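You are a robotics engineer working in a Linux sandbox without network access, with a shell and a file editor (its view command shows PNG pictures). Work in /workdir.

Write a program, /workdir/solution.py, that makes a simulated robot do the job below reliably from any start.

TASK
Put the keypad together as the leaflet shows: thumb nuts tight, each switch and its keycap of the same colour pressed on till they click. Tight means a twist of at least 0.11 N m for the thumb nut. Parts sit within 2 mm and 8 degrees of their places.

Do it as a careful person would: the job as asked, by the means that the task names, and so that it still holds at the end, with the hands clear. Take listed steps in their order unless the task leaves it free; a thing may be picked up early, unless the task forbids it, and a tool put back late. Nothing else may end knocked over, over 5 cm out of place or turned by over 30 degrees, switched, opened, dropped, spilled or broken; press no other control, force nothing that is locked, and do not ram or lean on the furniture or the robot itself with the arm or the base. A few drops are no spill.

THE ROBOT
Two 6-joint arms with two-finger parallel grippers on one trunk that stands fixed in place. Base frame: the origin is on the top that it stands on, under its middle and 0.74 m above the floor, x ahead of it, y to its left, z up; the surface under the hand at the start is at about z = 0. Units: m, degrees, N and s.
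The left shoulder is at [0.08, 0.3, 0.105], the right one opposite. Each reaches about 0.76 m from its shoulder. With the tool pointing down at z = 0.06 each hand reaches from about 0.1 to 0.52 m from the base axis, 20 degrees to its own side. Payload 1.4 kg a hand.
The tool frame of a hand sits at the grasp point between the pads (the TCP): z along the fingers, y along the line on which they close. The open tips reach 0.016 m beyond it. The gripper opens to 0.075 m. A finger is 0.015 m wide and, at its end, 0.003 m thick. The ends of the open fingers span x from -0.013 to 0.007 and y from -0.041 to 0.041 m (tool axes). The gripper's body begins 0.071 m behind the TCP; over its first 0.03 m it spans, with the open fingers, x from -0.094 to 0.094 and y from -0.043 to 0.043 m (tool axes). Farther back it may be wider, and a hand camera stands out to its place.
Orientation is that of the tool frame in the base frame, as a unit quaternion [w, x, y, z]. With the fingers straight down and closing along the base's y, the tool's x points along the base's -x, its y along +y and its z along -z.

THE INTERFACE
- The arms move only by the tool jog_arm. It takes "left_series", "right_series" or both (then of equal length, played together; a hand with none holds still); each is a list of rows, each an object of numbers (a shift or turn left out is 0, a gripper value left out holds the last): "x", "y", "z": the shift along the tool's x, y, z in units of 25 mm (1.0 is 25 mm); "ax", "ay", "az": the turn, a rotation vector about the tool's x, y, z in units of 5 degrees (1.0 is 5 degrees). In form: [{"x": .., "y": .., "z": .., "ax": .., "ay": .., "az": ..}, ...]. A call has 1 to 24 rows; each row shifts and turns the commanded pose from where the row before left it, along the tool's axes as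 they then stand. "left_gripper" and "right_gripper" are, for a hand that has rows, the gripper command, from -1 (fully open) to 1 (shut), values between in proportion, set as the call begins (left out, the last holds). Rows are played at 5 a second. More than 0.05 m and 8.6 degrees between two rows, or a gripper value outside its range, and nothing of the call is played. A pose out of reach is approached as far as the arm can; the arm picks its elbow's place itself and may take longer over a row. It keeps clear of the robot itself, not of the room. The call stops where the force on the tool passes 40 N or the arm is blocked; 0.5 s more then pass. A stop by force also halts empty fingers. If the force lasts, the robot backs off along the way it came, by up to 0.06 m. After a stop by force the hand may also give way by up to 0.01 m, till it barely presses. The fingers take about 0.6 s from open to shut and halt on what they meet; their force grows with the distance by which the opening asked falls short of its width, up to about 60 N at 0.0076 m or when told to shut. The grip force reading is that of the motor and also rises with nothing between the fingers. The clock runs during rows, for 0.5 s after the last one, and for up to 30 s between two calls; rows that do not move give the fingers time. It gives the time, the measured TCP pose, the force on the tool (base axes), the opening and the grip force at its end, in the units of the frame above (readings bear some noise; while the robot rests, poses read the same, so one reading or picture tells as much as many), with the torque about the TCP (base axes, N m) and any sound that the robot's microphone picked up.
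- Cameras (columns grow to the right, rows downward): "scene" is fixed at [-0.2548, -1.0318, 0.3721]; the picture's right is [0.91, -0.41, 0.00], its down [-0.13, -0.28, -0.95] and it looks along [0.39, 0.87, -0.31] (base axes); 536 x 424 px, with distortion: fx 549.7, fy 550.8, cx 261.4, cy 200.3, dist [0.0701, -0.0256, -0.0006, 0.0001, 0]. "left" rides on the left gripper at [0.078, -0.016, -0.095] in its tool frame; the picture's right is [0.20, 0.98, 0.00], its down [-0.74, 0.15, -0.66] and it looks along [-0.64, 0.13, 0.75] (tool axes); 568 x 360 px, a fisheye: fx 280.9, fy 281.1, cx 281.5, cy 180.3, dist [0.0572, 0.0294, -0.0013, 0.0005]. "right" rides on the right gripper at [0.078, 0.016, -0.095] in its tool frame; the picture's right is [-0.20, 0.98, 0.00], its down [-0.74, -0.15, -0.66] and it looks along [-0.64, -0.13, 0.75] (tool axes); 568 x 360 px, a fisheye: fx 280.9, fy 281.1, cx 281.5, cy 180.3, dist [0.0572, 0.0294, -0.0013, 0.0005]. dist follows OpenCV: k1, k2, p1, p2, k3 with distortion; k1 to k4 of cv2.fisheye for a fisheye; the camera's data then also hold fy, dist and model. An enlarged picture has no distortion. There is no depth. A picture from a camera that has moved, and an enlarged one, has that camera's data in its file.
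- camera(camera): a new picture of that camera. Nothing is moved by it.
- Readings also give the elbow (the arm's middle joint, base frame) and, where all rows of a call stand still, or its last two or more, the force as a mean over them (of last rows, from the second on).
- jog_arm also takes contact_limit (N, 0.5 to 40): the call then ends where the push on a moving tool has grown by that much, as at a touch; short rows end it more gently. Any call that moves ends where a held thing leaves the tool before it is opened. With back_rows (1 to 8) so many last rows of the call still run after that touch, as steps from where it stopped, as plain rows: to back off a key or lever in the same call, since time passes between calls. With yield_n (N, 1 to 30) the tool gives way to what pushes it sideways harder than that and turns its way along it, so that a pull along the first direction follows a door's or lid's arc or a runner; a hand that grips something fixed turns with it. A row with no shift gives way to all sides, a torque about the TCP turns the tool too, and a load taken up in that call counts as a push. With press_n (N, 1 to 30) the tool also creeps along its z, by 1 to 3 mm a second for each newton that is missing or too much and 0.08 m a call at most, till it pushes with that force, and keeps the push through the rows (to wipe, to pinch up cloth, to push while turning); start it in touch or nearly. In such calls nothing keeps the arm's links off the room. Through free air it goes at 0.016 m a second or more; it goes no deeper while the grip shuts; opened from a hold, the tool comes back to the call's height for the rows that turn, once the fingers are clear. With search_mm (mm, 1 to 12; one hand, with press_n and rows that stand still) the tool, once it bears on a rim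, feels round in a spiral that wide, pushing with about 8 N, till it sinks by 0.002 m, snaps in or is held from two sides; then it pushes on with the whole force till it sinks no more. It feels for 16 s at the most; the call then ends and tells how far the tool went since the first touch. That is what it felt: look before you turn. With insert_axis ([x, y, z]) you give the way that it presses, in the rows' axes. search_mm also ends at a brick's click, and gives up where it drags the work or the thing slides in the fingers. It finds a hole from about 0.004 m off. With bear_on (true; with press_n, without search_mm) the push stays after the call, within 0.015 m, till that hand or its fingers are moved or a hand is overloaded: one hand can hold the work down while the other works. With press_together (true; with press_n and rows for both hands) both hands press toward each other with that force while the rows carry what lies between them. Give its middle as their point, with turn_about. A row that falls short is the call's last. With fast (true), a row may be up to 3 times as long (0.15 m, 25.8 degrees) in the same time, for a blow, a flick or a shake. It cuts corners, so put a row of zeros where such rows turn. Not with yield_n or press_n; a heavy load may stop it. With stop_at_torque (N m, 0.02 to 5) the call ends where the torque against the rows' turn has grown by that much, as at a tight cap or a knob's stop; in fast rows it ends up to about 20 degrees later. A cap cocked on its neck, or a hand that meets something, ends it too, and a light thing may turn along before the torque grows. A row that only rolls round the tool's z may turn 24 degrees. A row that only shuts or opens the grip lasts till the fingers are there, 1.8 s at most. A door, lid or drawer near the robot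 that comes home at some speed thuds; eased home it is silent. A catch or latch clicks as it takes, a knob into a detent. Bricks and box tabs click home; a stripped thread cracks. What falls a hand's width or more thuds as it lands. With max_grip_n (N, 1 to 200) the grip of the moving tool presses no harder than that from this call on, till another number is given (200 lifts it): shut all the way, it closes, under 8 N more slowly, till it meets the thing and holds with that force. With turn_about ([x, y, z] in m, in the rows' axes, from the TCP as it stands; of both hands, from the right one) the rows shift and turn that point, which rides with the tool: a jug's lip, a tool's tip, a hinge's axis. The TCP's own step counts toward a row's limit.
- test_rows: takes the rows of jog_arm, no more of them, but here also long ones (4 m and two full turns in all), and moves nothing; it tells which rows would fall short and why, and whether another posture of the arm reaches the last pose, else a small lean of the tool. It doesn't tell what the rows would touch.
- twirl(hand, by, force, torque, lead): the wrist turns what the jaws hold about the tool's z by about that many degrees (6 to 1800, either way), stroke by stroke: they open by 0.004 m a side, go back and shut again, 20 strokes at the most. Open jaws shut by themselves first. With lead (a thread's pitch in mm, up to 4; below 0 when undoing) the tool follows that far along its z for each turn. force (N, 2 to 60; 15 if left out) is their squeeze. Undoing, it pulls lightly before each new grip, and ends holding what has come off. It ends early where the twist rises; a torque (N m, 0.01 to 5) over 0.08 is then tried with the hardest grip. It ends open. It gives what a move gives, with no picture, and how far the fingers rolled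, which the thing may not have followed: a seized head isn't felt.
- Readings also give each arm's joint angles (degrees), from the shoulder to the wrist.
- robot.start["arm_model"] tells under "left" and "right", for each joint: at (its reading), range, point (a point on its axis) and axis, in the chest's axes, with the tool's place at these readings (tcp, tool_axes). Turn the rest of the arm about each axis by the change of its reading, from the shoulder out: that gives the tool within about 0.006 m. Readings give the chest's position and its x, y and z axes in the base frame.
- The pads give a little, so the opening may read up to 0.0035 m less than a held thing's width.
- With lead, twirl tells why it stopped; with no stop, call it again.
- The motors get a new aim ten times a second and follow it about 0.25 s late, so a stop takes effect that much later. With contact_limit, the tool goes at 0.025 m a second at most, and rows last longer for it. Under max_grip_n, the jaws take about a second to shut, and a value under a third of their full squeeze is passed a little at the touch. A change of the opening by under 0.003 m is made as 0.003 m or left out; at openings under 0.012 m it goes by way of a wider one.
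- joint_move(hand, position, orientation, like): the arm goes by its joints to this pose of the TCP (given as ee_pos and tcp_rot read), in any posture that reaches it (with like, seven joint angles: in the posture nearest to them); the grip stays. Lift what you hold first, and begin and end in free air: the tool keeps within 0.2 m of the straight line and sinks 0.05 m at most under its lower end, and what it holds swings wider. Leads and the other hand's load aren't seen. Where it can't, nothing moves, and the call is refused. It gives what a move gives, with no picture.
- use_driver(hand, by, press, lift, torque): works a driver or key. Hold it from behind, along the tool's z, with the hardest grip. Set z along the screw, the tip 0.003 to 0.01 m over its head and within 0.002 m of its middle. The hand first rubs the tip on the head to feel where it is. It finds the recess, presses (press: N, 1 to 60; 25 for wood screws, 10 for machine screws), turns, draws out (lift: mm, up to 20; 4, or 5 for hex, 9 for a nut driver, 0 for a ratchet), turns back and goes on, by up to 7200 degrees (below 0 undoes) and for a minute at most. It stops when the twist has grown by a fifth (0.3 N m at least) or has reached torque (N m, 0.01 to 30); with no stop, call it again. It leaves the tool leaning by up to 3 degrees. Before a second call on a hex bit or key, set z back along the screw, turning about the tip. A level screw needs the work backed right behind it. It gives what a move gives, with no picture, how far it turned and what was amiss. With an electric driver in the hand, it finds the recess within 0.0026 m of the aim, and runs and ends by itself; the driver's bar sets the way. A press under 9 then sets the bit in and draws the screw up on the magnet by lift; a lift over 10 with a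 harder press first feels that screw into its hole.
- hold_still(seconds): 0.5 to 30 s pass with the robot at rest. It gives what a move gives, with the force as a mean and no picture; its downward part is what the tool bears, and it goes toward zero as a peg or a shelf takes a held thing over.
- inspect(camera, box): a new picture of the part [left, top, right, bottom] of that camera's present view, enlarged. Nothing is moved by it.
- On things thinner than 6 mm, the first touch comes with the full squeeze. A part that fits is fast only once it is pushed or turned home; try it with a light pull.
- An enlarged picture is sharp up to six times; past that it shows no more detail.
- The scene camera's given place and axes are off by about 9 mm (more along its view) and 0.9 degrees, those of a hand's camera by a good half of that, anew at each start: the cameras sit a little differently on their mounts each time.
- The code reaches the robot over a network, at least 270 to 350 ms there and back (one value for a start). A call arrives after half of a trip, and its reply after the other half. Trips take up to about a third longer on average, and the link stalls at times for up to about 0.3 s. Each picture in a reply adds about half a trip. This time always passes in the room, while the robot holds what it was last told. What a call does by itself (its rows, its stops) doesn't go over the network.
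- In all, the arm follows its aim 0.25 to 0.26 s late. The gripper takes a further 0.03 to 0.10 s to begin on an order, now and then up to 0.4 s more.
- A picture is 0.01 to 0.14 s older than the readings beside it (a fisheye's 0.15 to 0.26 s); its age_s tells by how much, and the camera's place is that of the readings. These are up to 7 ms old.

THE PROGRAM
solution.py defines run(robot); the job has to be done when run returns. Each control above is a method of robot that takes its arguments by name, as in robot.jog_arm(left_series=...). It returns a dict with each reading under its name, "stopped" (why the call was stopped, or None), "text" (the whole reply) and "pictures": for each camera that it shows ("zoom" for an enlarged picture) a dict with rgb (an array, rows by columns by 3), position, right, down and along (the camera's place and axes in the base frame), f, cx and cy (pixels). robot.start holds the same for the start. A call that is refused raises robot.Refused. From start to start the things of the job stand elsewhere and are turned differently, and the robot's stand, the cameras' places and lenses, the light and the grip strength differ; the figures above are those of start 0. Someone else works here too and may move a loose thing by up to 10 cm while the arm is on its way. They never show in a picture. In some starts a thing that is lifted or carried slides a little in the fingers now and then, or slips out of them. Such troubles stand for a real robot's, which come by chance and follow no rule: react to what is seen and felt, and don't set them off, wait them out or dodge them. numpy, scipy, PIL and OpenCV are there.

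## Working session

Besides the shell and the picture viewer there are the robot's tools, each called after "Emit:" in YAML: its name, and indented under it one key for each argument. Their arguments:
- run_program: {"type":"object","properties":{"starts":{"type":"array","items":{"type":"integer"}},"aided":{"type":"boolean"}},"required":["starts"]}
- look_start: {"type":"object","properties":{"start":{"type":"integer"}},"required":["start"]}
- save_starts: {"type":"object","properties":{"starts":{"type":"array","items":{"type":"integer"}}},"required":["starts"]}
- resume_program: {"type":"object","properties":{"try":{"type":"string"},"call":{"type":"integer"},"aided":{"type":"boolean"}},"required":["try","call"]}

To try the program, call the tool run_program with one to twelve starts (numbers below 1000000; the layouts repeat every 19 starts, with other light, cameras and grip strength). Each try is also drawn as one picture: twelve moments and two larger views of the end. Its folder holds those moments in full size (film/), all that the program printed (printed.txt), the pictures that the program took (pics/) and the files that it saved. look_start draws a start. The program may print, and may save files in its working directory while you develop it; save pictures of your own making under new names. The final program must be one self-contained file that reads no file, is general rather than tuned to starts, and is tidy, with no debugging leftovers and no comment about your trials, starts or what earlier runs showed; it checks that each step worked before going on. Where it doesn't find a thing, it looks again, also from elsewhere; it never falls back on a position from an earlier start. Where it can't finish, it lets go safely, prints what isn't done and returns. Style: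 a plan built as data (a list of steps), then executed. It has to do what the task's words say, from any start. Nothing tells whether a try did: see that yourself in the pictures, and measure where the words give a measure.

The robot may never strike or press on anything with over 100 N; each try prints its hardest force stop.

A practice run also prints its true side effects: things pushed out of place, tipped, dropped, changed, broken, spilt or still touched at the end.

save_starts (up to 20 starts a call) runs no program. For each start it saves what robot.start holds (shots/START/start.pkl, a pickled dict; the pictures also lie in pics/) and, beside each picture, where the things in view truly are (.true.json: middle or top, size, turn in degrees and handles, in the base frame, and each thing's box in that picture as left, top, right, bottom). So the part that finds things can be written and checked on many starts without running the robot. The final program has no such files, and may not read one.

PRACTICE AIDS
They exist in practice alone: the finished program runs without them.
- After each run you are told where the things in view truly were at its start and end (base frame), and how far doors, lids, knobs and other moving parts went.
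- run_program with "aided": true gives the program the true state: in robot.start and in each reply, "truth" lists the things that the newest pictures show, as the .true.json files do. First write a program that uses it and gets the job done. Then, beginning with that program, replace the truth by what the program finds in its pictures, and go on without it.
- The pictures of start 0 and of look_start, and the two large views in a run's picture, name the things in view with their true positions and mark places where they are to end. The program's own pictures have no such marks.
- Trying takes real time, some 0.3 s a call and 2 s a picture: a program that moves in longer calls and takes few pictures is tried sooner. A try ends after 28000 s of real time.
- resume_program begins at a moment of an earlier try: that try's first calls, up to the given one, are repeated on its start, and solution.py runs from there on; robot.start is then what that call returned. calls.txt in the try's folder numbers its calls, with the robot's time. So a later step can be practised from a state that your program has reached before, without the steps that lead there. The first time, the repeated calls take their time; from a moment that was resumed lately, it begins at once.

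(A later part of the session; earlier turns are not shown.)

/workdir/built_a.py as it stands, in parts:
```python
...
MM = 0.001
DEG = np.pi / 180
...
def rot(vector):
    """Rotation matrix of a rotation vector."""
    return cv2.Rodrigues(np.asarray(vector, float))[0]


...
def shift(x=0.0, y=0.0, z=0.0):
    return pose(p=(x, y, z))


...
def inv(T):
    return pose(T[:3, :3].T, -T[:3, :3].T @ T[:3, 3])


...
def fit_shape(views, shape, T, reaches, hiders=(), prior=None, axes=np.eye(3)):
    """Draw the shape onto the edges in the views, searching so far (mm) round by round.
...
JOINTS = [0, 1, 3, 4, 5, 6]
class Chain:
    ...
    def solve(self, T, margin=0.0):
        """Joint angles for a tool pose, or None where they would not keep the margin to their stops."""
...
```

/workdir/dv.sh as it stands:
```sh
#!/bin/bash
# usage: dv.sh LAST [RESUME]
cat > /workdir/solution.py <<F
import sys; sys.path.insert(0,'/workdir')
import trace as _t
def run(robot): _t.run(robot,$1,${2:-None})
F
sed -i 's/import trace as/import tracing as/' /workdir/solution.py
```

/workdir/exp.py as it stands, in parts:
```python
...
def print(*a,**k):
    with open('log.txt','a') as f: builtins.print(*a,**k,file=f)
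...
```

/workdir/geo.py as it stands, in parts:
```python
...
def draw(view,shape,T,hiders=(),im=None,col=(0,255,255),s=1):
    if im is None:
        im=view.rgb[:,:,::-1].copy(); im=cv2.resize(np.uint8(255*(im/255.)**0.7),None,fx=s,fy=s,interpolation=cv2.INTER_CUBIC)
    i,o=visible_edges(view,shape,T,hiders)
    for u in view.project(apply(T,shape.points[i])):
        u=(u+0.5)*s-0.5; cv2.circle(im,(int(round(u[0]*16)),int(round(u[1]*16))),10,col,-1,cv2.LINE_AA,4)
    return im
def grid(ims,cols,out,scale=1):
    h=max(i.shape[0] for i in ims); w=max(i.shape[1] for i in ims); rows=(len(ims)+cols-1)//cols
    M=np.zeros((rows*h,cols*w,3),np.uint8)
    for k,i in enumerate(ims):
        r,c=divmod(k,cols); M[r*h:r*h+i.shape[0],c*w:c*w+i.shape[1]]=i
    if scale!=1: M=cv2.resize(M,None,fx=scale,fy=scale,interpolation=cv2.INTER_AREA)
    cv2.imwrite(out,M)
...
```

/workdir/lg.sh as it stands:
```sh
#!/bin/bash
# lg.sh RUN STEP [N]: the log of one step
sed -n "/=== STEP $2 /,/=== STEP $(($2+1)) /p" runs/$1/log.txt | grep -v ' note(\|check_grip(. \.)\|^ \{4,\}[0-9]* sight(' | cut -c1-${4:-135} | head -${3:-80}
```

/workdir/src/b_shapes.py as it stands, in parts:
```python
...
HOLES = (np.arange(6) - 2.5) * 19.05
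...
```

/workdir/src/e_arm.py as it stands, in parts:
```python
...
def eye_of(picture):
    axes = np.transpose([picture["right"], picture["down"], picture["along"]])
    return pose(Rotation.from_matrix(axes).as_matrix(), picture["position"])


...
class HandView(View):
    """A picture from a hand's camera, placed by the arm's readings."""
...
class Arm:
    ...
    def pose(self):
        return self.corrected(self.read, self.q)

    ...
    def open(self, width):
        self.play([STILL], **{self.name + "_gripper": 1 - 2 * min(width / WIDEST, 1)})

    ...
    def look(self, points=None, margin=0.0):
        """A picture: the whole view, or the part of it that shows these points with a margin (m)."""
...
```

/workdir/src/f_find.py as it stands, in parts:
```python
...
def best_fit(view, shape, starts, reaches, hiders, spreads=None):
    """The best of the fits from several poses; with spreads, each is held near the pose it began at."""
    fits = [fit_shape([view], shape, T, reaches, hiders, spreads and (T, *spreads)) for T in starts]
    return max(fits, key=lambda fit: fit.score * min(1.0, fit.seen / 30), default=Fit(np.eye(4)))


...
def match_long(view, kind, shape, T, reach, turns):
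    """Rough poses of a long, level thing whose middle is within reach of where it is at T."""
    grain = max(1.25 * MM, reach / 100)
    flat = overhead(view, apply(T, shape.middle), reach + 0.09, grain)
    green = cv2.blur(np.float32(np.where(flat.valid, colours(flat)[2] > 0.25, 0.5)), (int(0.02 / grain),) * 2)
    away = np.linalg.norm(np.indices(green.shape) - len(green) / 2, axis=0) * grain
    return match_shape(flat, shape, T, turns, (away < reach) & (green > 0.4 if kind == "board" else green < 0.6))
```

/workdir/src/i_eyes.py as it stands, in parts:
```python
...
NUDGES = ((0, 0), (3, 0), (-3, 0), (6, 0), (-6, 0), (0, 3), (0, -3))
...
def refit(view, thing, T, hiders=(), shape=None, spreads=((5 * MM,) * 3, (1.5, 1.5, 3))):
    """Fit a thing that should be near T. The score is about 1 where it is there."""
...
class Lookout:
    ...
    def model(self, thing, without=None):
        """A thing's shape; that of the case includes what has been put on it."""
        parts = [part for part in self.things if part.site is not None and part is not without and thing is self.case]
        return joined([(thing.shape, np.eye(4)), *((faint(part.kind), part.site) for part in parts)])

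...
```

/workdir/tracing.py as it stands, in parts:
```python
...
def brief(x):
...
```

View /workdir/v/a.png

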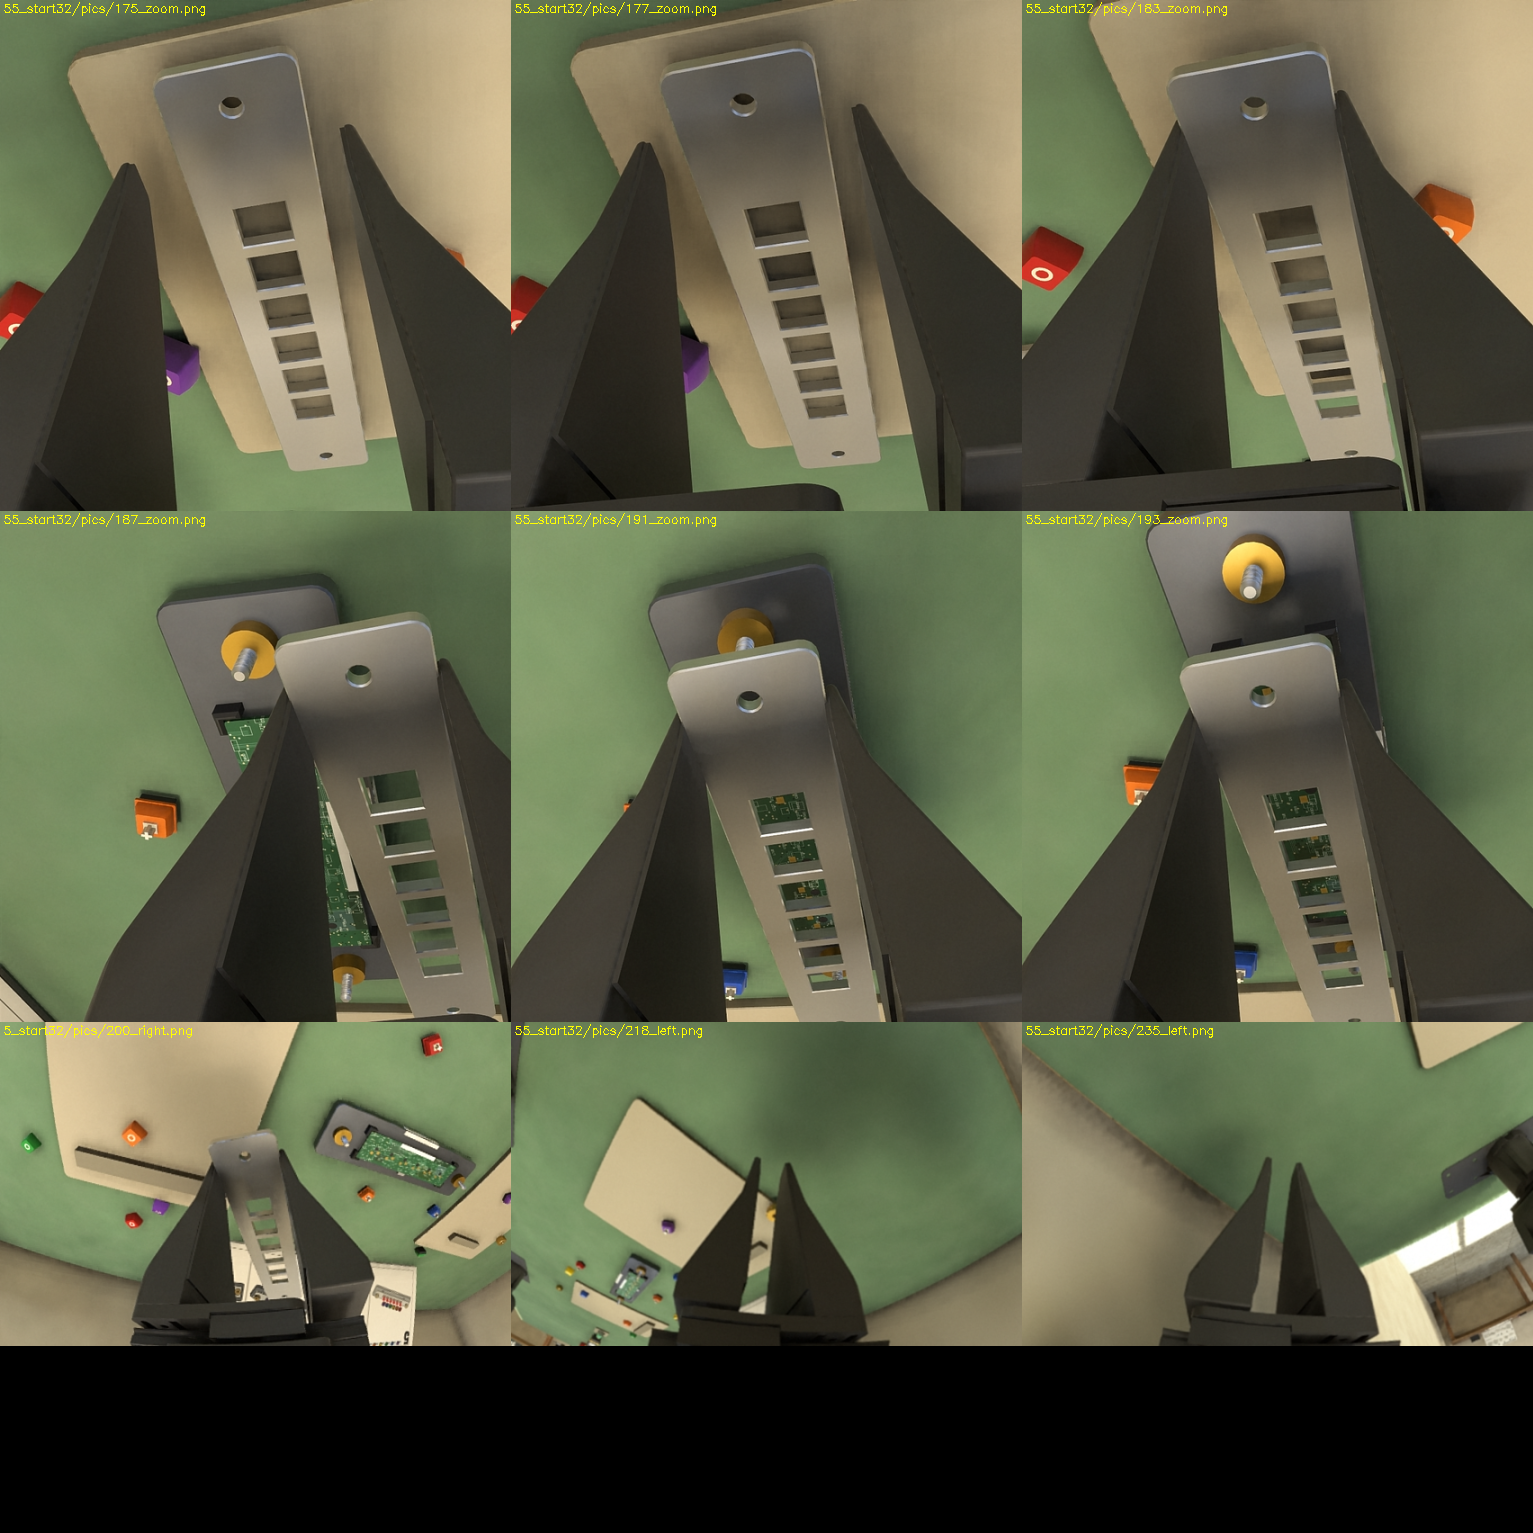

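```bash
cd /workdir; cat tracing.py | head -150; ./dv.sh 3; cat solution.py
```

```text
"""dev: tracing hooks around lib"""
import lib,builtins,time,os,pickle,traceback
from lib import *
from lib import _f
T0=time.time()
def log(*a,**k):
    with open('log.txt','a') as f: builtins.print(*a,**k,file=f)
lib.log=log
lib.print=lambda *a: (log('PRINT',*a),builtins.print(*[str(x)[:110] for x in a]),sys.exc_info()[0] not in (None,Trouble) and log(traceback.format_exc()))
class D: n=0; depth=0; truth={}; k=0; job=None; pics=True
_call=Link.call
def call(s,control,**k):
    r=_call(s,control,**k); D.n+=1
    for t in r.get('truth') or []:
        D.truth[t['name']]=t
    extra=[l for l in r['text'].split('\n') if not l.startswith(('t:','left_','right_','chest','left joints','right joints','truth')) and 'its own' not in l and 'stops so far' not in l]
    if control=='test_rows': extra=[l for l in extra if 'fall short' in l]
    if control=='camera': extra=[]
    if extra or r['stopped']: log('  '*D.depth+'[%d %s]'%(D.n,control),r['stopped'],[e[:160] for e in extra])
    s.readings.pop('pictures',None); s.readings.pop('truth',None)
    return r
Link.call=call
Link.__getstate__=lambda s:{k:v for k,v in s.__dict__.items() if k!='robot'}
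def brief(x):
    if isinstance(x,Arm): return x.name[0].upper()
    if isinstance(x,np.ndarray) and x.shape==(4,4): return '<%.0f %.0f %.0f h%.0f t%.0f>'%(*(x[:3,3]*1e3),heading(x[:3,0]),min(angle(x[:3,2],Z),angle(x[:3,2],-Z)))
    if isinstance(x,Grasp): return 'g(%d,%d,%d%s)'%(x.yaw,x.lean,x.offset,',%d,%d'%(x.skew,x.cant) if x.skew or x.cant else '')
    if isinstance(x,(float,np.floating)): return '%.3g'%x
    if isinstance(x,(list,tuple)): return '['+' '.join(map(brief,x[:4]))+']'
    if isinstance(x,(View,Space)): return '.'
    if isinstance(x,Fit): return '%.2f'%x.score
    return str(x)[:60]
def hook(cls,name,after=None,quiet=False):
    f=cls.__dict__[name]; static=isinstance(f,staticmethod); f=f.__func__ if static else f
    def g(*a,**k):
        t=time.process_time(); head='%s(%s)'%(name,' '.join(map(brief,a[0 if static or cls is Arm else 1:])))
        if not quiet: log('  '*D.depth+'%d %s'%(D.n,head))
        D.depth+=1
        try: r=f(*a,**k)
        except Trouble as e: log('  '*D.depth+'!!',name,e); raise
        finally: D.depth-=1
        t=time.process_time()-t
        if quiet: log('  '*D.depth+'%d %s'%(D.n,head),'->',brief(r),after(r,*a) if after else '','cpu %.1f'%t if t>1.5 else '')
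        elif after: log('  '*D.depth+'  =',after(r,*a))
        return r
    setattr(cls,name,staticmethod(g) if static else g)
def save(view,items,tag):
    os.makedirs('dbg',exist_ok=True); im=None
    for sh,T,hid in items: im=draw(view,sh,T,hid,im)
    if im is None: im=np.uint8(255*(view.rgb[:,:,::-1]/255.)**0.7)
    cv2.imwrite(f'dbg/{D.n:04d}_{tag}.jpg',im,[1,90])
_refit=lib.refit
def refit(view,thing,T,hiders=(),shape=None,*more):
    f=_refit(view,thing,T,hiders,shape,*more); tag=str(thing).replace(' ','_')
    save(view,[(shape or thing.shape,f.T,view.hiders+list(hiders))],tag)
    log('  '*D.depth+'%d refit %s %.2f n%.0f d'%(D.n,thing,f.score,f.seen),six(inv(T)@f.T).round(1))
    if f.score<0.8: dump(view,(thing.kind,thing.colour,T,list(hiders),shape),tag)
    return f
def dump(view,data,tag):
    v=View({'f':1,'cx':0,'cy':0},None); v.__dict__.update({k:x for k,x in view.__dict__.items() if k not in('arm','smoothed','colours','cues','ground')})
    pickle.dump((v,data),open(f'dbg/{D.n:04d}_{tag}.pkl','wb'))
lib.refit=refit
_rec=lib.recognise
def recognise(view,hue,near,kinds=SMALL,hiders=()):
    k,f=_rec(view,hue,near,kinds,hiders)
    if len(kinds)>1:
        save(view,[(SHAPES[k],f.T,view.hiders)] if k else [],'rec'); log('  '*D.depth+'%d rec hue %.0f'%(D.n,hue),(near*1e3).round(),k,'%.2f'%f.score,brief(f.T),'tilt %.0f'%angle(f.T[:3,2],Z))
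    return k,f
lib.recognise=recognise
def fr(a): r=a.link.readings; return 'F%s w%.1f'%(r[a.name+'_ft_force'],a.opening/MM)
hook(Arm,'find_mount',lambda r,a:(a.mount_known,six(a.stated_mount@inv(a.mount))),True)
hook(Arm,'shut',lambda r,a,*_:fr(a),True); hook(Arm,'press',lambda r,a,*_:(fr(a),'z %.1f'%(a.pose[2,3]/MM)),True)
hook(Arm,'open',lambda r,a,*_:fr(a)+' tw %.2f'%a.twist,True)
hook(Arm,'settle',lambda r,a,T,*_:six(inv(T)@a.pose).round(1),True)
for n in('put_down_pose','case_move'): hook(Planner,n,None,True)
hook(Job,'choose',None,True)
hook(Lookout,'note',lambda r,s,t,*_:brief(t.T),True)
hook(Lookout,'check_grip',lambda r,s,a,*_:(six(inv(a.grip)).round(1),round(a.grip_score,2)),True)
hook(Lookout,'sight',lambda r,s,a,*_:(save(r,[(s.model(s.case),s.case.T,r.hiders)]+([(a.part.shape,r.tool@a.grip,r.hiders[:1])] if a.part else []),'sight'),'%.2f'%s.case.score)[1],True)
hook(Lookout,'locate_on_case',lambda r,s,a,p:None if r[0] is None else six(inv(p.site)@r[0]).round(1),True)
hook(Lookout,'scan',lambda r,s,a:(save(s.room.views[-1],[],'scan'),[str(t) for t in s.things if not t.found].__len__(),a.errors[3:6].round(1))[1:])
for n in('travel','park'): hook(Hands,n,None,True) if n=='travel' else None
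for n in('search','approach','pick','put_down','seat','tap','screw_down','roll_upright'): hook(Hands,n)
hook(Hands,'feed',lambda r,s,a,*_:('fed',brief(r),fr(a)))
hook(Hands,'lower',lambda r,s,a,g,*_:fr(a),True)
_miss=Hands.miss
def ms(s,a,site):
    r=_miss(s,a,site); log('  '*D.depth+'%d miss'%D.n,six(r[0]).round(1),'%.2f'%r[1],fr(a)); return r
Hands.miss=ms
_trace=Arm.trace
def tr(s,poses,rest=0,**o):
    r=_trace(s,poses,rest,**o)
    if 'stop_at_torque' in o or (s.opening<0.02 and s.opening>0.014 and not s.part and len(poses)==2 and s.pose[2,3]<0.06): log('  '*D.depth+'twist %.2f'%s.twist,fr(s))
    return r
Arm.trace=tr
def chart_picture(job,name):
    r=job.hands.room; sp=job.planner.space(); im=np.zeros(CELLS+(3,),np.uint8)
    im[r.bare]=(60,120,60); im[r.floor>0]=(130,170,190); im[sp.low>0.009]=(255,255,255); im[r.tall>0]=(0,0,160); im[r.tall>0.06]=(0,100,200); im[r.tall>5]=(80,40,40)
    cv2.imwrite(name,im[::-1,::-1])
_do=Job.do
def do(s,step):
    k=s.plan.index(step); D.job=s
    if k:
        for v in s.hands.room.views: v.smoothed={}
        if k in(1,2,3,4,5,8,11,14): pickle.dump((s,D.n),open(f'step{k}.pkl','wb'))
    log('=== STEP',k,step,'call',D.n,'t %.0f real %.0f'%(s.link.readings['t'],time.time()-T0))
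    r=_do(s,step)
    if k==0: chart_picture(s,'chart.png'); log([(str(t),brief(t.T)) if t.found else (str(t),None) for t in s.things])
    return r
Job.do=do
def run(robot,last=99,resume=None):
    try:
        if resume:
            job,D.n=pickle.load(open(resume,'rb')); job.link.robot=robot; job.link.clicked=False; first=int(resume.split('step')[-1][:-4]); [setattr(a,'barred',list(a.barred)*isinstance(a.barred,list)) for a in job.hands.arms]
        else: job,first=Job(robot,PLAN),0
        undone=list(itertools.dropwhile(job.do,[job.plan[k] for k in last] if isinstance(last,list) else job.plan[first:last])); job.withdraw(); log('UNDONE',len(undone),'call',D.n,'real %.0f'%(time.time()-T0)); builtins.print('undone',len(undone))
    except Exception: log(traceback.format_exc()); builtins.print(traceback.format_exc()[-300:])
import sys; sys.path.insert(0,'/workdir')
import tracing as _t
def run(robot): _t.run(robot,3,None)
```

Emit:
run_program:
  starts: [32]

```text
start 32: the program ran to its end; ended at 299 s after 231 calls; force stops 0; side effects: none; picture: runs/056_start32/film.png
truly, at the start (base frame, m): keypad case middle [0.347, 0.037, 0.015], turned -89.0 degrees; circuit board middle [0.444, 0.273, 0.013], turned -95.0 degrees; switch plate middle [0.45, -0.22, 0.016], turned -90.0 degrees; thumb nut middle [0.418, 0.372, 0.012], turned 93.0 degrees; thumb nut middle [0.202, -0.237, 0.006], turned 29.0 degrees; red switch middle [0.244, -0.011, 0.008], turned -43.0 degrees; orange switch middle [0.408, 0.024, 0.008], turned -18.0 degrees; yellow switch middle [0.476, -0.028, 0.008], turned 92.0 degrees; green switch middle [0.489, 0.201, 0.008], turned 20.0 degrees; blue switch middle [0.404, 0.145, 0.008], turned -105.0 degrees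; purple switch middle [0.339, 0.262, 0.014], turned -147.0 degrees; red keycap middle [0.542, -0.232, 0.006], turned -55.0 degrees; orange keycap middle [0.405, -0.229, 0.012], turned 142.0 degrees; yellow keycap middle [0.223, -0.077, 0.006], turned 167.0 degrees; green keycap middle [0.454, -0.361, 0.006], turned -50.0 degrees; blue keycap middle [0.271, -0.158, 0.012], turned 162.0 degrees
truly, at the end (base frame, m): keypad case middle [0.347, 0.037, 0.015], turned -89.0 degrees; circuit board middle [0.349, 0.038, 0.014], turned -89.0 degrees; switch plate middle [0.347, 0.037, 0.02], turned -89.0 degrees; thumb nut middle [0.418, 0.372, 0.012], turned 93.0 degrees; thumb nut middle [0.202, -0.237, 0.006], turned 29.0 degrees; red switch middle [0.244, -0.011, 0.008], turned -43.0 degrees; orange switch middle [0.408, 0.024, 0.008], turned -18.0 degrees; yellow switch middle [0.476, -0.028, 0.008], turned 92.0 degrees; green switch middle [0.489, 0.201, 0.008], turned 20.0 degrees; blue switch middle [0.404, 0.145, 0.008], turned -105.0 degrees; purple switch middle [0.339, 0.262, 0.014], turned -147.0 degrees; red keycap middle [0.542, -0.232, 0.006], turned -55.0 degrees; orange keycap middle [0.405, -0.229, 0.012], turned 142.0 degrees; yellow keycap middle [0.223, -0.077, 0.006], turned 167.0 degrees; green keycap middle [0.454, -0.361, 0.006], turned -50.0 degrees; blue keycap middle [0.271, -0.158, 0.012], turned 162.0 degrees
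undone 0
```

```bash
cd /workdir; ./lg.sh 056_start32 2 90 150; ls runs/056_start32/dbg | tail -40 | tr '\n' ' '; cat src/c_fit.py
```

```text
=== STEP 2 lay the plate call 174 t 228 real 161
174 choose(lay the plate) -> [plate R g(180,-12,30)]  
174 approach(R plate g(180,-12,30))
  179 travel(R <450 -263 74 h-91 t12>) -> None  
  180 open(R 0.046) -> None F[-0.9, -0.2, 0.2] w46.1 tw 0.03 
  181 refit plate 0.99 n601 d [-0.  -2.7 -1.4  0.6  0.1  0.3]
181 pick(R plate g(180,-12,30))
  182 settle(R <450 -257 49 h-90 t12> 0.0015 2) -> None [ 0.1 -0.3 -0.7  0.  -0.  -0.3] 
  183 refit plate 0.95 n601 d [-0.3 -0.2  0.2 -0.4 -0.1 -0. ]
  185 settle(R <450 -254 36 h-90 t12> 0.0015 2) -> None [-0.2 -0.   0.7 -0.1 -0.  -0.1] 
  186 refit plate 0.98 n597 d [0.5 0.1 0.4 0.6 0.  0.1]
  190 settle(R <450 -253 30 h-90 t12>) -> None [-0.2 -0.4  0.1 -0.2 -0.1  0. ] 
  191 shut(R 40) -> None F[0.5, 0.0, 0.7] w33.0 
  193 settle(R <451 -252 58 h-90 t12> 0.0056 3) -> None [-0.4 -0.9 -1.1 -0.1  0.1  0.1] 
    194 refit plate 0.94 n524 d [ 1.2  0.  -0.1  0.4 -0.1  0.1]
  194 check_grip(R) -> None (array([ 30.4,   0.1,  16.1, 178.4,  -0.2, -19. ]), np.float64(0.8)) 
194 seat(R <0 0 18 h0 t0>)
  197 travel(R <310 5 60 h-89 t12>) -> None  
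    198 refit case 1.03 n641 d [ 2.5 -4.3  0.3  0.1 -0.1 -0.9]
  198 sight(R) -> . 1.03 
  200 feed(R <0 0 18 h0 t0> 1.6)
    201 miss [ 0.6 -0.4 18.2 -0.4 -0.2  0.2] 0.83 F[-1.7, -0.3, -0.3] w33.0
    203 miss [-0.4  0.8 14.1 -0.3 -0.1  0.1] 1.00 F[0.6, 0.8, 0.5] w33.0
    205 miss [ 0.8 -0.2 11.9 -0.3 -0.6  0.1] 0.88 F[1.1, 1.3, -1.4] w33.0
    207 miss [ 0.6 -0.2 11.3 -0.2 -0.4 -0.2] 0.83 F[-0.1, 1.0, -0.5] w33.0
    209 miss [ 0.6 -0.2 11.4 -0.  -0.3 -0.3] 0.81 F[-0.9, -1.5, -1.4] w33.0
    211 miss [ 0.5 -0.2 11.5  0.1 -0.4 -0.3] 0.83 F[-0.4, -0.2, -1.8] w33.0
    213 miss [-1.4  1.4 12.7  0.2 -0.2 -0.2] 2.19 F[-1.2, -1.5, -1.3] w33.0
    215 miss [-1.1  1.2 11.8  0.2 -0.4 -0.2] 1.89 F[1.2, 1.5, 0.9] w33.0
      217 refit case 0.95 n316 d [-0.2  0.  -0.1 -0.1 -0.1 -0.1]
    217 miss [ 0.4 -0.2 11.   0.1 -0.2 -0.2] 0.63 F[1.5, 1.2, 0.1] w33.0
    219 miss [ 0.4 -0.3  9.5  0.2 -0.  -0.2] 0.64 F[1.9, 0.5, -0.2] w33.0
      221 refit case 0.90 n315 d [ 0.4 -0.1 -0.1 -0.2 -0.2 -0. ]
    221 miss [ 0.3 -0.6  7.   0.5  0.2  0. ] 0.64 F[0.3, 0.6, 0.3] w33.0
    223 miss [-0.1 -0.3  4.4  0.5  0.6 -0. ] 0.34 F[0.2, 0.3, -0.1] w33.0
    225 miss [ 0.3 -0.5 -0.1  0.   0.2 -0. ] 0.64 F[-1.1, -0.5, -0.9] w33.0
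    = ('fed', '[-0.139 3.35]', 'F[-1.1, -0.5, -0.9] w33.0')
227 open(R 0.045) -> None F[-0.3, -0.2, -0.7] w45.1 tw -0.01 
228 settle(R <345 4 64 h-90 t12> 0.006 3) -> None [-0.  -0.8  1.8  0.  -0.   0. ] 
    229 refit case 1.05 n397 d [ 0.4  0.5  0.4  0.2 -0.1 -0.1]
  229 sight(R plate) -> . 1.05 
  229 refit plate 1.05 n581 d [-0.  -0.1 -0.5  0.1  0.2 -0. ]
229 locate_on_case(R plate) -> [<-0 -0 17 h-0 t0> .] [-0.  -0.1 -0.5  0.1  0.2 -0. ] 
UNDONE 0 call 231 real 236
0138_scan.jpg 0145_board.jpg 0147_board.jpg 0150_board.jpg 0154_board.jpg 0158_case.jpg 0158_sight.jpg 0160_sight.jpg 0162_sight.jpg 0164_sight.jpg 0166_sight.jpg 0168_sight.jpg 0170_sight.jpg 0174_board.jpg 0174_case.jpg 0174_sight.jpg 0181_plate.jpg 0183_plate.jpg 0186_plate.jpg 0194_plate.jpg 0198_case.jpg 0198_sight.jpg 0201_sight.jpg 0203_sight.jpg 0205_sight.jpg 0207_sight.jpg 0209_sight.jpg 0211_sight.jpg 0213_sight.jpg 0215_sight.jpg 0217_case.jpg 0217_sight.jpg 0219_sight.jpg 0221_case.jpg 0221_sight.jpg 0223_sight.jpg 0225_sight.jpg 0229_case.jpg 0229_plate.jpg 0229_sight.jpg 

# ---------------------------------------------------------------- pictures and pose fitting

class View:
    """A picture with its lens and the camera's pose (eye) in the base frame."""

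    def __init__(self, picture, eye):
        self.rgb = np.ascontiguousarray(picture["rgb"]) if "rgb" in picture else None
        self.eye = eye
        self.f = np.array([picture["f"], picture.get("fy", picture["f"])])
        self.c = np.array([picture["cx"], picture["cy"]])
        self.lens = picture.get("model") if "dist" in picture else None
        self.dist = np.asarray(picture.get("dist", ()), float)
        self.cues, self.smoothed, self.colours = {}, {}, None

    @property
    def size(self):
        return np.array(self.rgb.shape[1::-1])

    def project(self, points):
        """Pixels of points of the base frame."""
        P = apply(inv(self.eye), points)
        if self.lens == "fisheye":
            r = np.hypot(P[..., 0], P[..., 1]) + 1e-12
            a = np.arctan2(r, P[..., 2])
            bent = a * np.polyval(np.r_[self.dist[::-1], 1], np.minimum(a, 1.5) ** 2)
            return P[..., :2] * (bent / r)[..., None] * self.f + self.c
        flat = P[..., :2] / np.maximum(P[..., 2:], 1e-3)
        if self.lens:
            r2 = np.minimum((flat ** 2).sum(-1, keepdims=True), 1.0)
            flat = flat * (1 + self.dist[0] * r2 + self.dist[1] * r2 ** 2)
        return flat * self.f + self.c

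    def rays(self, pixels):
        """Directions, in the base frame, in which these pixels look."""
        flat = ((np.asarray(pixels, float) - self.c) / self.f).reshape(-1, 1, 2)
        if self.lens:
            lens = cv2.fisheye if self.lens == "fisheye" else cv2
            flat = lens.undistortPoints(flat, np.eye(3), self.dist)
        rays = unit(np.c_[flat.reshape(-1, 2), np.ones(len(flat))]) @ self.eye[:3, :3].T
        return rays.reshape(np.shape(pixels)[:-1] + (3,))

    def on_level(self, pixels, z):
        """Where the rays of these pixels meet the level z."""
        rays = self.rays(pixels)
        reach = (z - self.eye[2, 3]) / np.minimum(rays[..., 2:], -1e-3)
        return self.eye[:3, 3] + rays * reach

    def inside(self, pixels, margin=0):
        return np.all((pixels >= margin) & (pixels <= self.size - 1 - margin), axis=-1)

    def scale(self, point):
        """Pixels per metre at a point."""
        return self.f[0] / max(apply(inv(self.eye), point)[2], 0.01)

    def channels(self, blur):
        """Brightness, two colour differences and the cue pictures, smoothed."""
        key = blur, tuple(map(id, self.cues.values()))
        if key not in self.smoothed:
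            r, g, b = self.rgb.astype(np.float32).transpose(2, 0, 1)
            layers = [(r + g + b) / 3, 0.8 * (r - g), 0.7 * ((r + g) / 2 - b), *self.cues.values()]
            self.smoothed[key] = [cv2.GaussianBlur(np.float32(a), (0, 0), blur) for a in layers]
        return self.smoothed[key]


@dataclass
class Fit:
    """A fitted pose, the share of its visible edges that were found, and its uncertainty."""
    T: np.ndarray
    score: float = 0.0
    seen: float = 0.0
    cov: np.ndarray = field(default_factory=lambda: np.eye(6))


def score_of(fit):
    return fit.score


def visible_edges(view, shape, T, hiders):
    """Indices of the shape's edge points that show in the view, and which of them are outline."""
    eye = apply(inv(T), view.eye[:3, 3])
    toward = unit(eye - shape.points)
    f1, f2 = (toward * shape.n1).sum(1), (toward * shape.n2).sum(1)
    outline = (f1 > 0) != (f2 > 0)
    shown = outline | (~shape.smooth & (f1 > 0.05) & (f2 > 0.05))
    shown &= np.abs((toward * shape.tangents).sum(1)) < 0.97
    index = np.flatnonzero(shown & view.inside(view.project(apply(T, shape.points)), 4))
    index = index[~shape.hides(eye, shape.points[index])]
    for other, where in hiders:
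        back = inv(where)
        index = index[~other.hides(apply(back, view.eye[:3, 3]), apply(back @ T, shape.points[index]))]
    return index, outline[index] | shape.painted[index]


def edge_profiles(view, shape, T, index, outline, reach, use_cues):
    """Edge strength across each edge point: its pixel, the normal, the offsets and the strengths."""
    P = apply(T, shape.points[index])
    pixel = view.project(P)
    along = unit(view.project(P + 1e-4 * shape.tangents[index] @ T[:3, :3].T) - pixel)
    across = along[:, ::-1] * (1, -1)
    outward = view.project(P + 1e-4 * shape.out[index] @ T[:3, :3].T) - pixel
    across *= np.where((across * outward).sum(1) < 0, -1, 1)[:, None]
    stride = 1.0 if reach <= 12 else 2.0 if reach <= 30 else 3.0
    offsets = np.arange(-np.ceil(reach / stride) - 2, np.ceil(reach / stride) + 3) * stride
    grid = pixel[:, None] + offsets[None, :, None] * across[:, None]
    grids = [np.float32(grid + k * 1.5 * stride * along[:, None]) for k in (-1, 0, 1)]
    layers = view.channels(0.8 * stride)[:None if use_cues else 3]
    values = np.array([sum(cv2.remap(a, g, None, cv2.INTER_LINEAR, borderMode=cv2.BORDER_REPLICATE)
                           for g in grids) / 3 for a in layers])
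    drop = values[:, :, :-2] - values[:, :, 2:]
    level = values[0].mean(1, keepdims=True) + 25
    strength = np.sqrt((drop[:3] ** 2).sum(0)) / level
    cue = np.where(outline, shape.cue[index], "")
    for name, sign in (("light", 1), ("dark", -1)):
        strength[cue == name] *= sign * drop[0][cue == name] > 0
    for name, fall in zip(view.cues if use_cues else (), drop[3:]):
        strength[cue == name] = 0.6 * fall[cue == name].clip(0)
    return pixel, across, offsets[1:-1], strength


def edge_peaks(offsets, strength):
    """Local maxima of the profiles: their places to a fraction of a pixel and their weights."""
    left, middle, right = strength[:, :-2], strength[:, 1:-1], strength[:, 2:]
    peak = (middle >= left) & (middle > right) & (middle > 0.02)
    fraction = 0.5 * (left - right) / np.minimum(left - 2 * middle + right, -1e-9)
    place = offsets[1:-1] + (offsets[1] - offsets[0]) * fraction.clip(-0.5, 0.5)
    return place, np.where(peak, middle ** 2 / (middle ** 2 + 0.06 ** 2), 0)


def fit_shape(views, shape, T, reaches, hiders=(), prior=None, axes=np.eye(3)):
    """Draw the shape onto the edges in the views, searching so far (mm) round by round.

    prior is (pose, spreads along the axes in m, spreads of the turns about them in degrees).
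    """
    T0, spread_p, spread_r = prior or (T, (0.03,) * 3, (30,) * 3)
    root = np.kron(np.eye(2), axes) / np.r_[spread_p, np.multiply(spread_r, DEG)]
    stiffness = root @ root.T
    result, seen_at = Fit(T), None
    for reach_mm in reaches:
        if seen_at is None or np.abs(apply(T - seen_at, shape.corners)).max() > np.ptp(shape.corners) / 50:
            seen_at, edges = T, [visible_edges(view, shape, T, hiders) for view in views]
        found = []
        for view, (index, outline) in zip(views, edges):
            if len(index):
                scale = view.scale(apply(T, shape.points[index].mean(0)))
                reach = float(np.clip(reach_mm * MM * scale, 2.5, 75))
                pixel, across, *profiles = edge_profiles(view, shape, T, index, outline, reach, reach > 5)
                found.append((view, index, reach, pixel, across, *edge_peaks(*profiles)))
        if not found:
            return Fit(T)
        for sharpness in (0.6, 0.45, 0.33, 0.25):
            centre = apply(T, shape.middle)
            H, hits, total = stiffness.copy(), 0.0, 0.0
            g = stiffness @ np.r_[apply(T0, shape.middle) - centre, rotvec(T0[:3, :3] @ T[:3, :3].T)]
            for view, index, reach, pixel, across, place, merit in found:
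                P = apply(T, shape.points[index])
                miss = place - ((view.project(P) - pixel) * across).sum(1)[:, None]
                width = max(reach * sharpness, 0.8)
                best = np.arange(len(P)), (merit * np.exp(-0.5 * (miss / (1.5 * width)) ** 2)).argmax(1)
                miss, weight = miss[best], shape.weight[index]
                pull = weight * merit[best] / (1 + (miss / width) ** 2) ** 2 / max(width, 1.5) ** 2
                C = apply(inv(view.eye), P)
                grad = across * view.f / C[:, 2:]
                grad = np.c_[grad, -(grad * C[:, :2]).sum(1) / C[:, 2]] @ view.eye[:3, :3].T
                J = np.c_[grad, np.cross(P - centre, grad)]
                H += J.T @ (J * pull[:, None])
                g += J.T @ (pull * miss)
                hits += weight @ (merit[best] * np.exp(-0.5 * (miss / 1.5) ** 2))
                total += weight.sum()
            step = np.linalg.solve(H, g)
            T = pose(p=centre + step[:3]) @ pose(rot(step[3:])) @ pose(p=-centre) @ T
        result = Fit(T, hits / total, total, np.linalg.inv(H))
    return result


def cover(view, placed, margin=0):
    """Which pixels the given shapes, each with its pose, cover."""
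    mask = np.zeros(view.size[::-1], np.uint8)
    for shape, T in placed:
        for solid in shape.solids:
            corners = apply(T, solid[2])
            points = np.vstack([corners, ((corners[:, None] + corners) / 2).reshape(-1, 3)]) if view.lens else corners
            cv2.fillConvexPoly(mask, cv2.convexHull(np.int32(view.project(points).clip(-3000, 3000))), 1)
    return cv2.dilate(mask, np.ones((2 * margin + 1,) * 2, np.uint8)) > 0


def overhead(view, centre, half, grain):
    """The view's picture as if its camera looked straight down, at grain metres a pixel."""
    height, count = view.eye[2, 3] - centre[2], int(2 * half / grain)
    corner = (view.eye[:2, 3] - centre[:2]) * (1, -1) / grain + (count - 1) / 2
    flat = View({"f": height / grain, "cx": corner[0], "cy": corner[1]},
                pose(np.diag([1.0, -1, -1]), view.eye[:3, 3]))
    points = flat.on_level(np.stack(np.meshgrid(np.arange(count), np.arange(count)), -1), centre[2])
    pixels = view.project(points)
    blur = 0.4 * grain * view.scale(centre)
    source = cv2.GaussianBlur(view.rgb, (0, 0), blur) if blur > 0.6 else view.rgb
    flat.rgb = cv2.remap(source, np.float32(pixels), None, cv2.INTER_LINEAR, borderMode=cv2.BORDER_REPLICATE)
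    clear = np.uint8(~cover(view, view.hiders, 3))
    flat.valid = (cv2.remap(clear, np.float32(pixels), None, cv2.INTER_NEAREST) > 0) & view.inside(pixels, 3)
    return flat


def edge_field(flat, blur):
    """Edge directions as complex numbers of twice their angle, faint edges counting less."""
    layers = flat.channels(0.8)[:3]
    total = sum((cv2.Sobel(a, -1, 1, 0) + 1j * cv2.Sobel(a, -1, 0, 1)) ** 2 for a in layers)
    total = total / (4 * (cv2.GaussianBlur(layers[0], (0, 0), 3) + 25)) ** 2
    total = np.complex64(total / (np.abs(total) + 0.07 ** 2) * flat.valid)
    pairs = total.view(np.float32).reshape(total.shape + (2,))
    return cv2.GaussianBlur(pairs, (0, 0), blur)


def match_shape(flat, shape, T, turns, allowed, count=4):
    """The likeliest poses of a level shape in an overhead view, with its middle on an allowed pixel."""
    index, _ = visible_edges(flat, shape, T, ())
    P, centre = apply(T, shape.points[index]), apply(T, shape.middle)
    middle = flat.project(centre)
    places = (flat.project(P) - middle) @ (1, 1j)
    across = (flat.project(P + 1e-4 * shape.tangents[index] @ T[:3, :3].T) - middle) @ (1, 1j) - places
    across = -across ** 2 / np.abs(across) ** 2 * shape.weight[index] / shape.weight[index].sum()
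    field_ = edge_field(flat, 1.2)
    spectrum = cv2.dft(field_)
    size = len(field_)
    found = []
    for degrees, scale in itertools.product(turns, (0.88, 0.94, 1.0, 1.06, 1.13)):
        spin = np.exp(-1j * degrees * DEG)
        spots = places * spin * scale
        template = np.zeros((size, size), np.complex64)
        np.add.at(template, (np.rint(spots.imag).astype(int) % size, np.rint(spots.real).astype(int) % size),
                  across * spin ** 2)
        product = cv2.mulSpectrums(spectrum, cv2.dft(template.view(np.float32).reshape(size, size, 2)), 0,
                                   conjB=True)
        scores = cv2.idft(product, flags=cv2.DFT_SCALE)[..., 0] * allowed
        for _ in range(2):
            _, score, _, pixel = cv2.minMaxLoc(scores)
            cv2.circle(scores, pixel, 4, 0, -1)
            level = flat.eye[2, 3] - (flat.eye[2, 3] - centre[2]) / scale
            found.append((score, pose(p=flat.on_level(pixel, level)) @ turn(Z, degrees) @ pose(p=-centre) @ T))
    best = []
    for score, T in sorted(found, key=lambda item: -item[0]):
        pixel = flat.project(apply(T, shape.middle))
        if all(norm(pixel - other) > 4 or gap(T, B)[1] > 20 for _, B, other in best):
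            best.append((score, T, pixel))
            if len(best) == count:
                break
    return [T for score, T, _ in best if score > 0]
```

```bash
cd /workdir; cat runs/055_start32/pics/191_zoom.json | tr -d ' \n' | cut -c1-600; echo; cat lib.py | head -40; cat > q1.py <<'E'
from tracing import *
import json
job,n=pickle.load(open('runs/056_start32/step2.pkl','rb'))
arm=job.hands.arms[1]; look=job.lookout; case=job.case; plate=job.things[2]
def load(f):
    j=json.load(open(f+'.json')); j['rgb']=cv2.imread(f+'.png')[:,:,::-1]
    return j
def setarm(arm,j,w):
    read=eye_of(j)@inv(arm.stated_mount); q=arm.chain.solve(read,-20)
    r=arm.link.readings; x,y,z,ww=Rotation.from_matrix(read[:3,:3]).as_quat()
    r[arm.name+'_tcp_rot']=[ww,x,y,z]; r[arm.name+'_ee_pos']=read[:3,3]; r[arm.name+'_grip_width']=w
    a=np.array(r[arm.name+'_joint angles'],float); a[JOINTS]=q; r[arm.name+'_joint angles']=a
if __name__=='__main__':
  arm.part=plate; arm.grip=inv(pose(rot(np.array([178.4,-0.2,-19.])*DEG),np.array([30.4,0.1,16.1])*MM))
  for k in ('183','187','191','193'):
    j=load(f'runs/055_start32/pics/{k}_zoom'); setarm(arm,j,0.033)
    print(k,brief(arm.pose),(arm.pose[:3,3]*1e3).round(1))
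E
python q1.py; grep -n "def six" -A3 lib.py
```

```text
{"position":[0.3277,-0.1186,0.1695],"right":[-0.9661,0.2563,-0.0336],"down":[0.1939,0.804,0.5621],"along":[0.1711,0.5366,-0.8263],"f":617.2,"cx":285.2,"cy":279.4,"age_s":0.187}

"""dev: all of src + debugging helpers"""
import pickle,glob,os,sys,time
for _f in sorted(glob.glob('/workdir/src/*.py')): exec(compile(open(_f).read(),_f,'exec'))
np.set_printoptions(precision=2,suppress=True,linewidth=200)
def draw(view,shape,T,hiders=(),im=None,col=(0,255,255),s=1):
    if im is None:
        im=view.rgb[:,:,::-1].copy(); im=cv2.resize(np.uint8(255*(im/255.)**0.7),None,fx=s,fy=s,interpolation=cv2.INTER_CUBIC)
    i,o=visible_edges(view,shape,T,hiders)
    for u in view.project(apply(T,shape.points[i])):
        u=(u+0.5)*s-0.5; cv2.circle(im,(int(round(u[0]*16)),int(round(u[1]*16))),8,col,-1,cv2.LINE_AA,4)
    return im
def grid(ims,cols,out,scale=1):
    h=max(i.shape[0] for i in ims); w=max(i.shape[1] for i in ims); rows=(len(ims)+cols-1)//cols
    M=np.zeros((rows*h,cols*w,3),np.uint8)
    for k,i in enumerate(ims):
        r,c=divmod(k,cols); M[r*h:r*h+i.shape[0],c*w:c*w+i.shape[1]]=i
    if scale!=1: M=cv2.resize(M,None,fx=scale,fy=scale,interpolation=cv2.INTER_AREA)
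    cv2.imwrite(out,M)
def crop(im,u,half,s=1):
    u=np.int32(np.array(u)*s); h=int(half*s); p=cv2.copyMakeBorder(im,h,h,h,h,cv2.BORDER_CONSTANT)
    u=np.clip(u,0,np.array(im.shape[1::-1])); return p[u[1]:u[1]+2*h,u[0]:u[0]+2*h]
def load(run):
    L=pickle.load(open(run+'/log.pkl','rb'))
    for p in L[1]: p['rgb']=cv2.imdecode(p['rgb'],1)
    return L
def tpose(t): return pose(rot(Z*t['yaw']*DEG),[*t['centre'][:2],t['foot_top_z'][0]])
def six(T): return np.r_[T[:3,3]*1e3,rotvec(T[:3,:3])/DEG].round(2)
183 <447 -296 50 h-91 t0> [ 447.3 -296.2   50.1]
187 <305 -53 63 h-87 t5> [305.3 -52.6  63.2]
191 <339 -43 61 h-92 t3> [339.3 -43.4  61.4]
193 <342 -23 59 h-92 t4> [341.8 -23.1  58.9]
27:def six(T): return np.r_[T[:3,3]*1e3,rotvec(T[:3,:3])/DEG].round(2)
```

```bash
cd /workdir; cat > q2.py <<'E'
from q1 import *
arm.part=None
j=load('runs/055_start32/pics/183_zoom'); setarm(arm,j,0.033)
v=HandView(j,arm)
best=None
for off in (40,50,60,70):
    T=pose(rot(Z*-90*DEG),arm.pose[:3,3]+np.array([0,off*MM,-0.013]))
    f=lib.refit(v,plate,T); print(off,f.score,six(inv(v.tool)@f.T))
    if best is None or f.score>best.score: best=f
arm.part=plate; arm.grip=inv(v.tool)@best.T; arm.grip_score=best.score*.85
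ims=[]
C=case.T
for k in ('187','191'):
    j=load(f'runs/055_start32/pics/{k}_zoom'); setarm(arm,j,0.033); v=HandView(j,arm)
    shape=look.model(case); spreads = (3 * MM, 3 * MM, 1.5 * MM), (0.4, 0.4, 1)
    a=fit_shape([v], shape, C, (2.5, 1.5, 1, 0.5), v.hiders, (C, *spreads)); a.score/=0.8
    b=lib.refit(v,case,C,[],shape,spreads)
    for f in (a,b): print(k,round(f.score,2),f.seen,six(inv(C)@f.T)); ims.append(draw(v,shape,f.T,v.hiders))
    C=max(a,b,key=score_of).T
grid(ims,4,'v/a.png',0.8)
E
python q2.py; rm -rf dbg
```

```text
40 0.9340436763117351 [ -74.09   -0.02   12.92 -179.34   -0.09    0.26]
50 0.9339833003981409 [ -74.09   -0.02   12.92 -179.34   -0.09    0.26]
60 0.9348485814395631 [ -74.1    -0.03   12.93 -179.34   -0.09    0.25]
70 0.9341447200359628 [ -74.08   -0.02   12.91 -179.4    -0.09    0.27]
187 0.44 644.0069649403476 [-0.25  0.37 -1.02 -0.02 -0.29  0.69]
187 1.04 589.2029219726178 [ 3.17 -4.99  0.49  0.54  0.12 -1.72]
191 0.97 233.43307340900833 [-1.48  0.14 -0.4   0.26  0.14  0.07]
191 0.97 233.43307340900833 [-1.48  0.14 -0.4   0.26  0.14  0.07]
```

View /workdir/v/a.png

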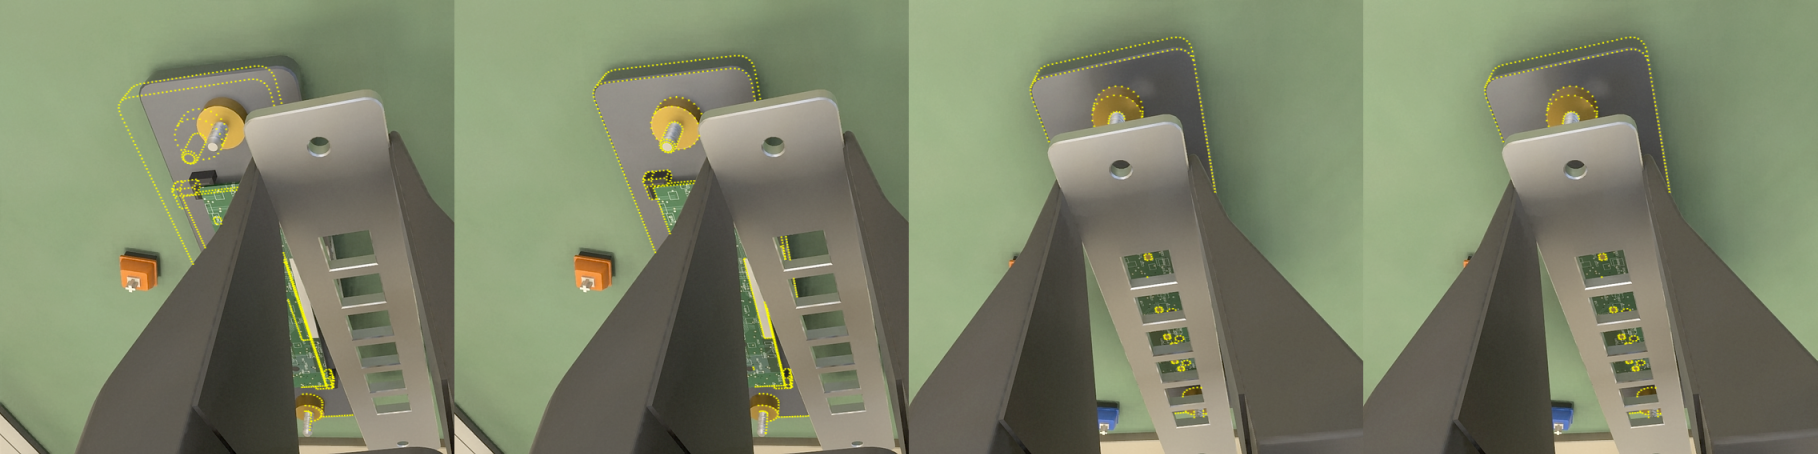

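```bash
cd /workdir; cat >> q2.py <<'E'
print('wide')
T=C; kind='case'; hiders=v.hiders
rng=np.random.default_rng(0)
for trial in range(6):
    T=C@shift(*rng.normal(0,1.5*MM,3))
    starts = [T @ shift(x * MM, y * MM) for x, y in NUDGES]
    fit = best_fit(v, shape, starts, (2.5, 1.5, 1, 0.5), hiders, spreads); s0=(round(fit.score/.8,2),round(fit.seen),six(inv(C)@fit.T)[:3])
    starts = [T @ shift(x * MM, y * MM) for x in (-8, 0, 8) for y in range(-15, 16, 6)]
    starts = [fit.T, best_fit(v, shape, starts, (9, 7, 5, 3, 2, 1, 0.5), hiders, spreads).T,
              *match_long(v, kind, shape, T, 0.045, range(-12, 13, 3))]
    fit = best_fit(v, shape, starts, (4, 3, 2, 1, 0.5), hiders, spreads)
    starts = [fit.T @ shift(x * MM) for x in HOLES[1:4] - HOLES[2]]
    fs=[fit_shape([v],shape,S,(2.5, 1.5, 1, 0.5), hiders, (S,*spreads)) for S in starts]
    print(s0,[(round(f.score/.8,2),round(f.seen),six(inv(C)@f.T)[:3].round()) for f in fs])
j=load(f'runs/055_start32/pics/193_zoom'); setarm(arm,j,0.033); v=HandView(j,arm)
b=lib.refit(v,case,C,[],shape,spreads); print('193',b.score,b.seen,six(inv(C)@b.T))
E
python q2.py | tail -8; rm -rf dbg
```

```text
wide
(np.float64(0.99), 220, array([-0.11,  0.12, -0.1 ])) [(np.float64(0.77), 121, array([-21.,   1.,  -1.])), (np.float64(1.0), 229, array([-0.,  0., -0.])), (np.float64(0.35), 303, array([18.,  0., -1.]))]
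(np.float64(1.0), 224, array([-0.17,  0.14, -0.21])) [(np.float64(0.77), 121, array([-21.,   1.,  -2.])), (np.float64(1.0), 229, array([-0.,  0., -0.])), (np.float64(0.35), 302, array([18.,  0., -1.]))]
(np.float64(0.98), 219, array([-0.33,  0.2 , -0.4 ])) [(np.float64(0.77), 121, array([-21.,   1.,  -2.])), (np.float64(1.0), 229, array([-0.,  0., -0.])), (np.float64(0.35), 300, array([18.,  0., -1.]))]
(np.float64(0.98), 230, array([-0.22,  0.15, -0.26])) [(np.float64(0.77), 121, array([-21.,   1.,  -2.])), (np.float64(1.0), 229, array([-0.,  0., -0.])), (np.float64(0.35), 302, array([18.,  0., -1.]))]
(np.float64(0.96), 221, array([-0.39,  0.21, -0.48])) [(np.float64(0.77), 121, array([-21.,   1.,  -2.])), (np.float64(1.0), 229, array([-0.,  0., -0.])), (np.float64(0.35), 302, array([18.,  0., -1.]))]
(np.float64(0.99), 212, array([-0.31,  0.19, -0.35])) [(np.float64(0.77), 121, array([-21.,   1.,  -2.])), (np.float64(1.0), 229, array([-0.,  0., -0.])), (np.float64(0.36), 302, array([18.,  0., -1.]))]
193 0.9868930861688253 313.71089316586733 [-1.4  -1.71 -0.49  0.29  0.07  0.18]
```

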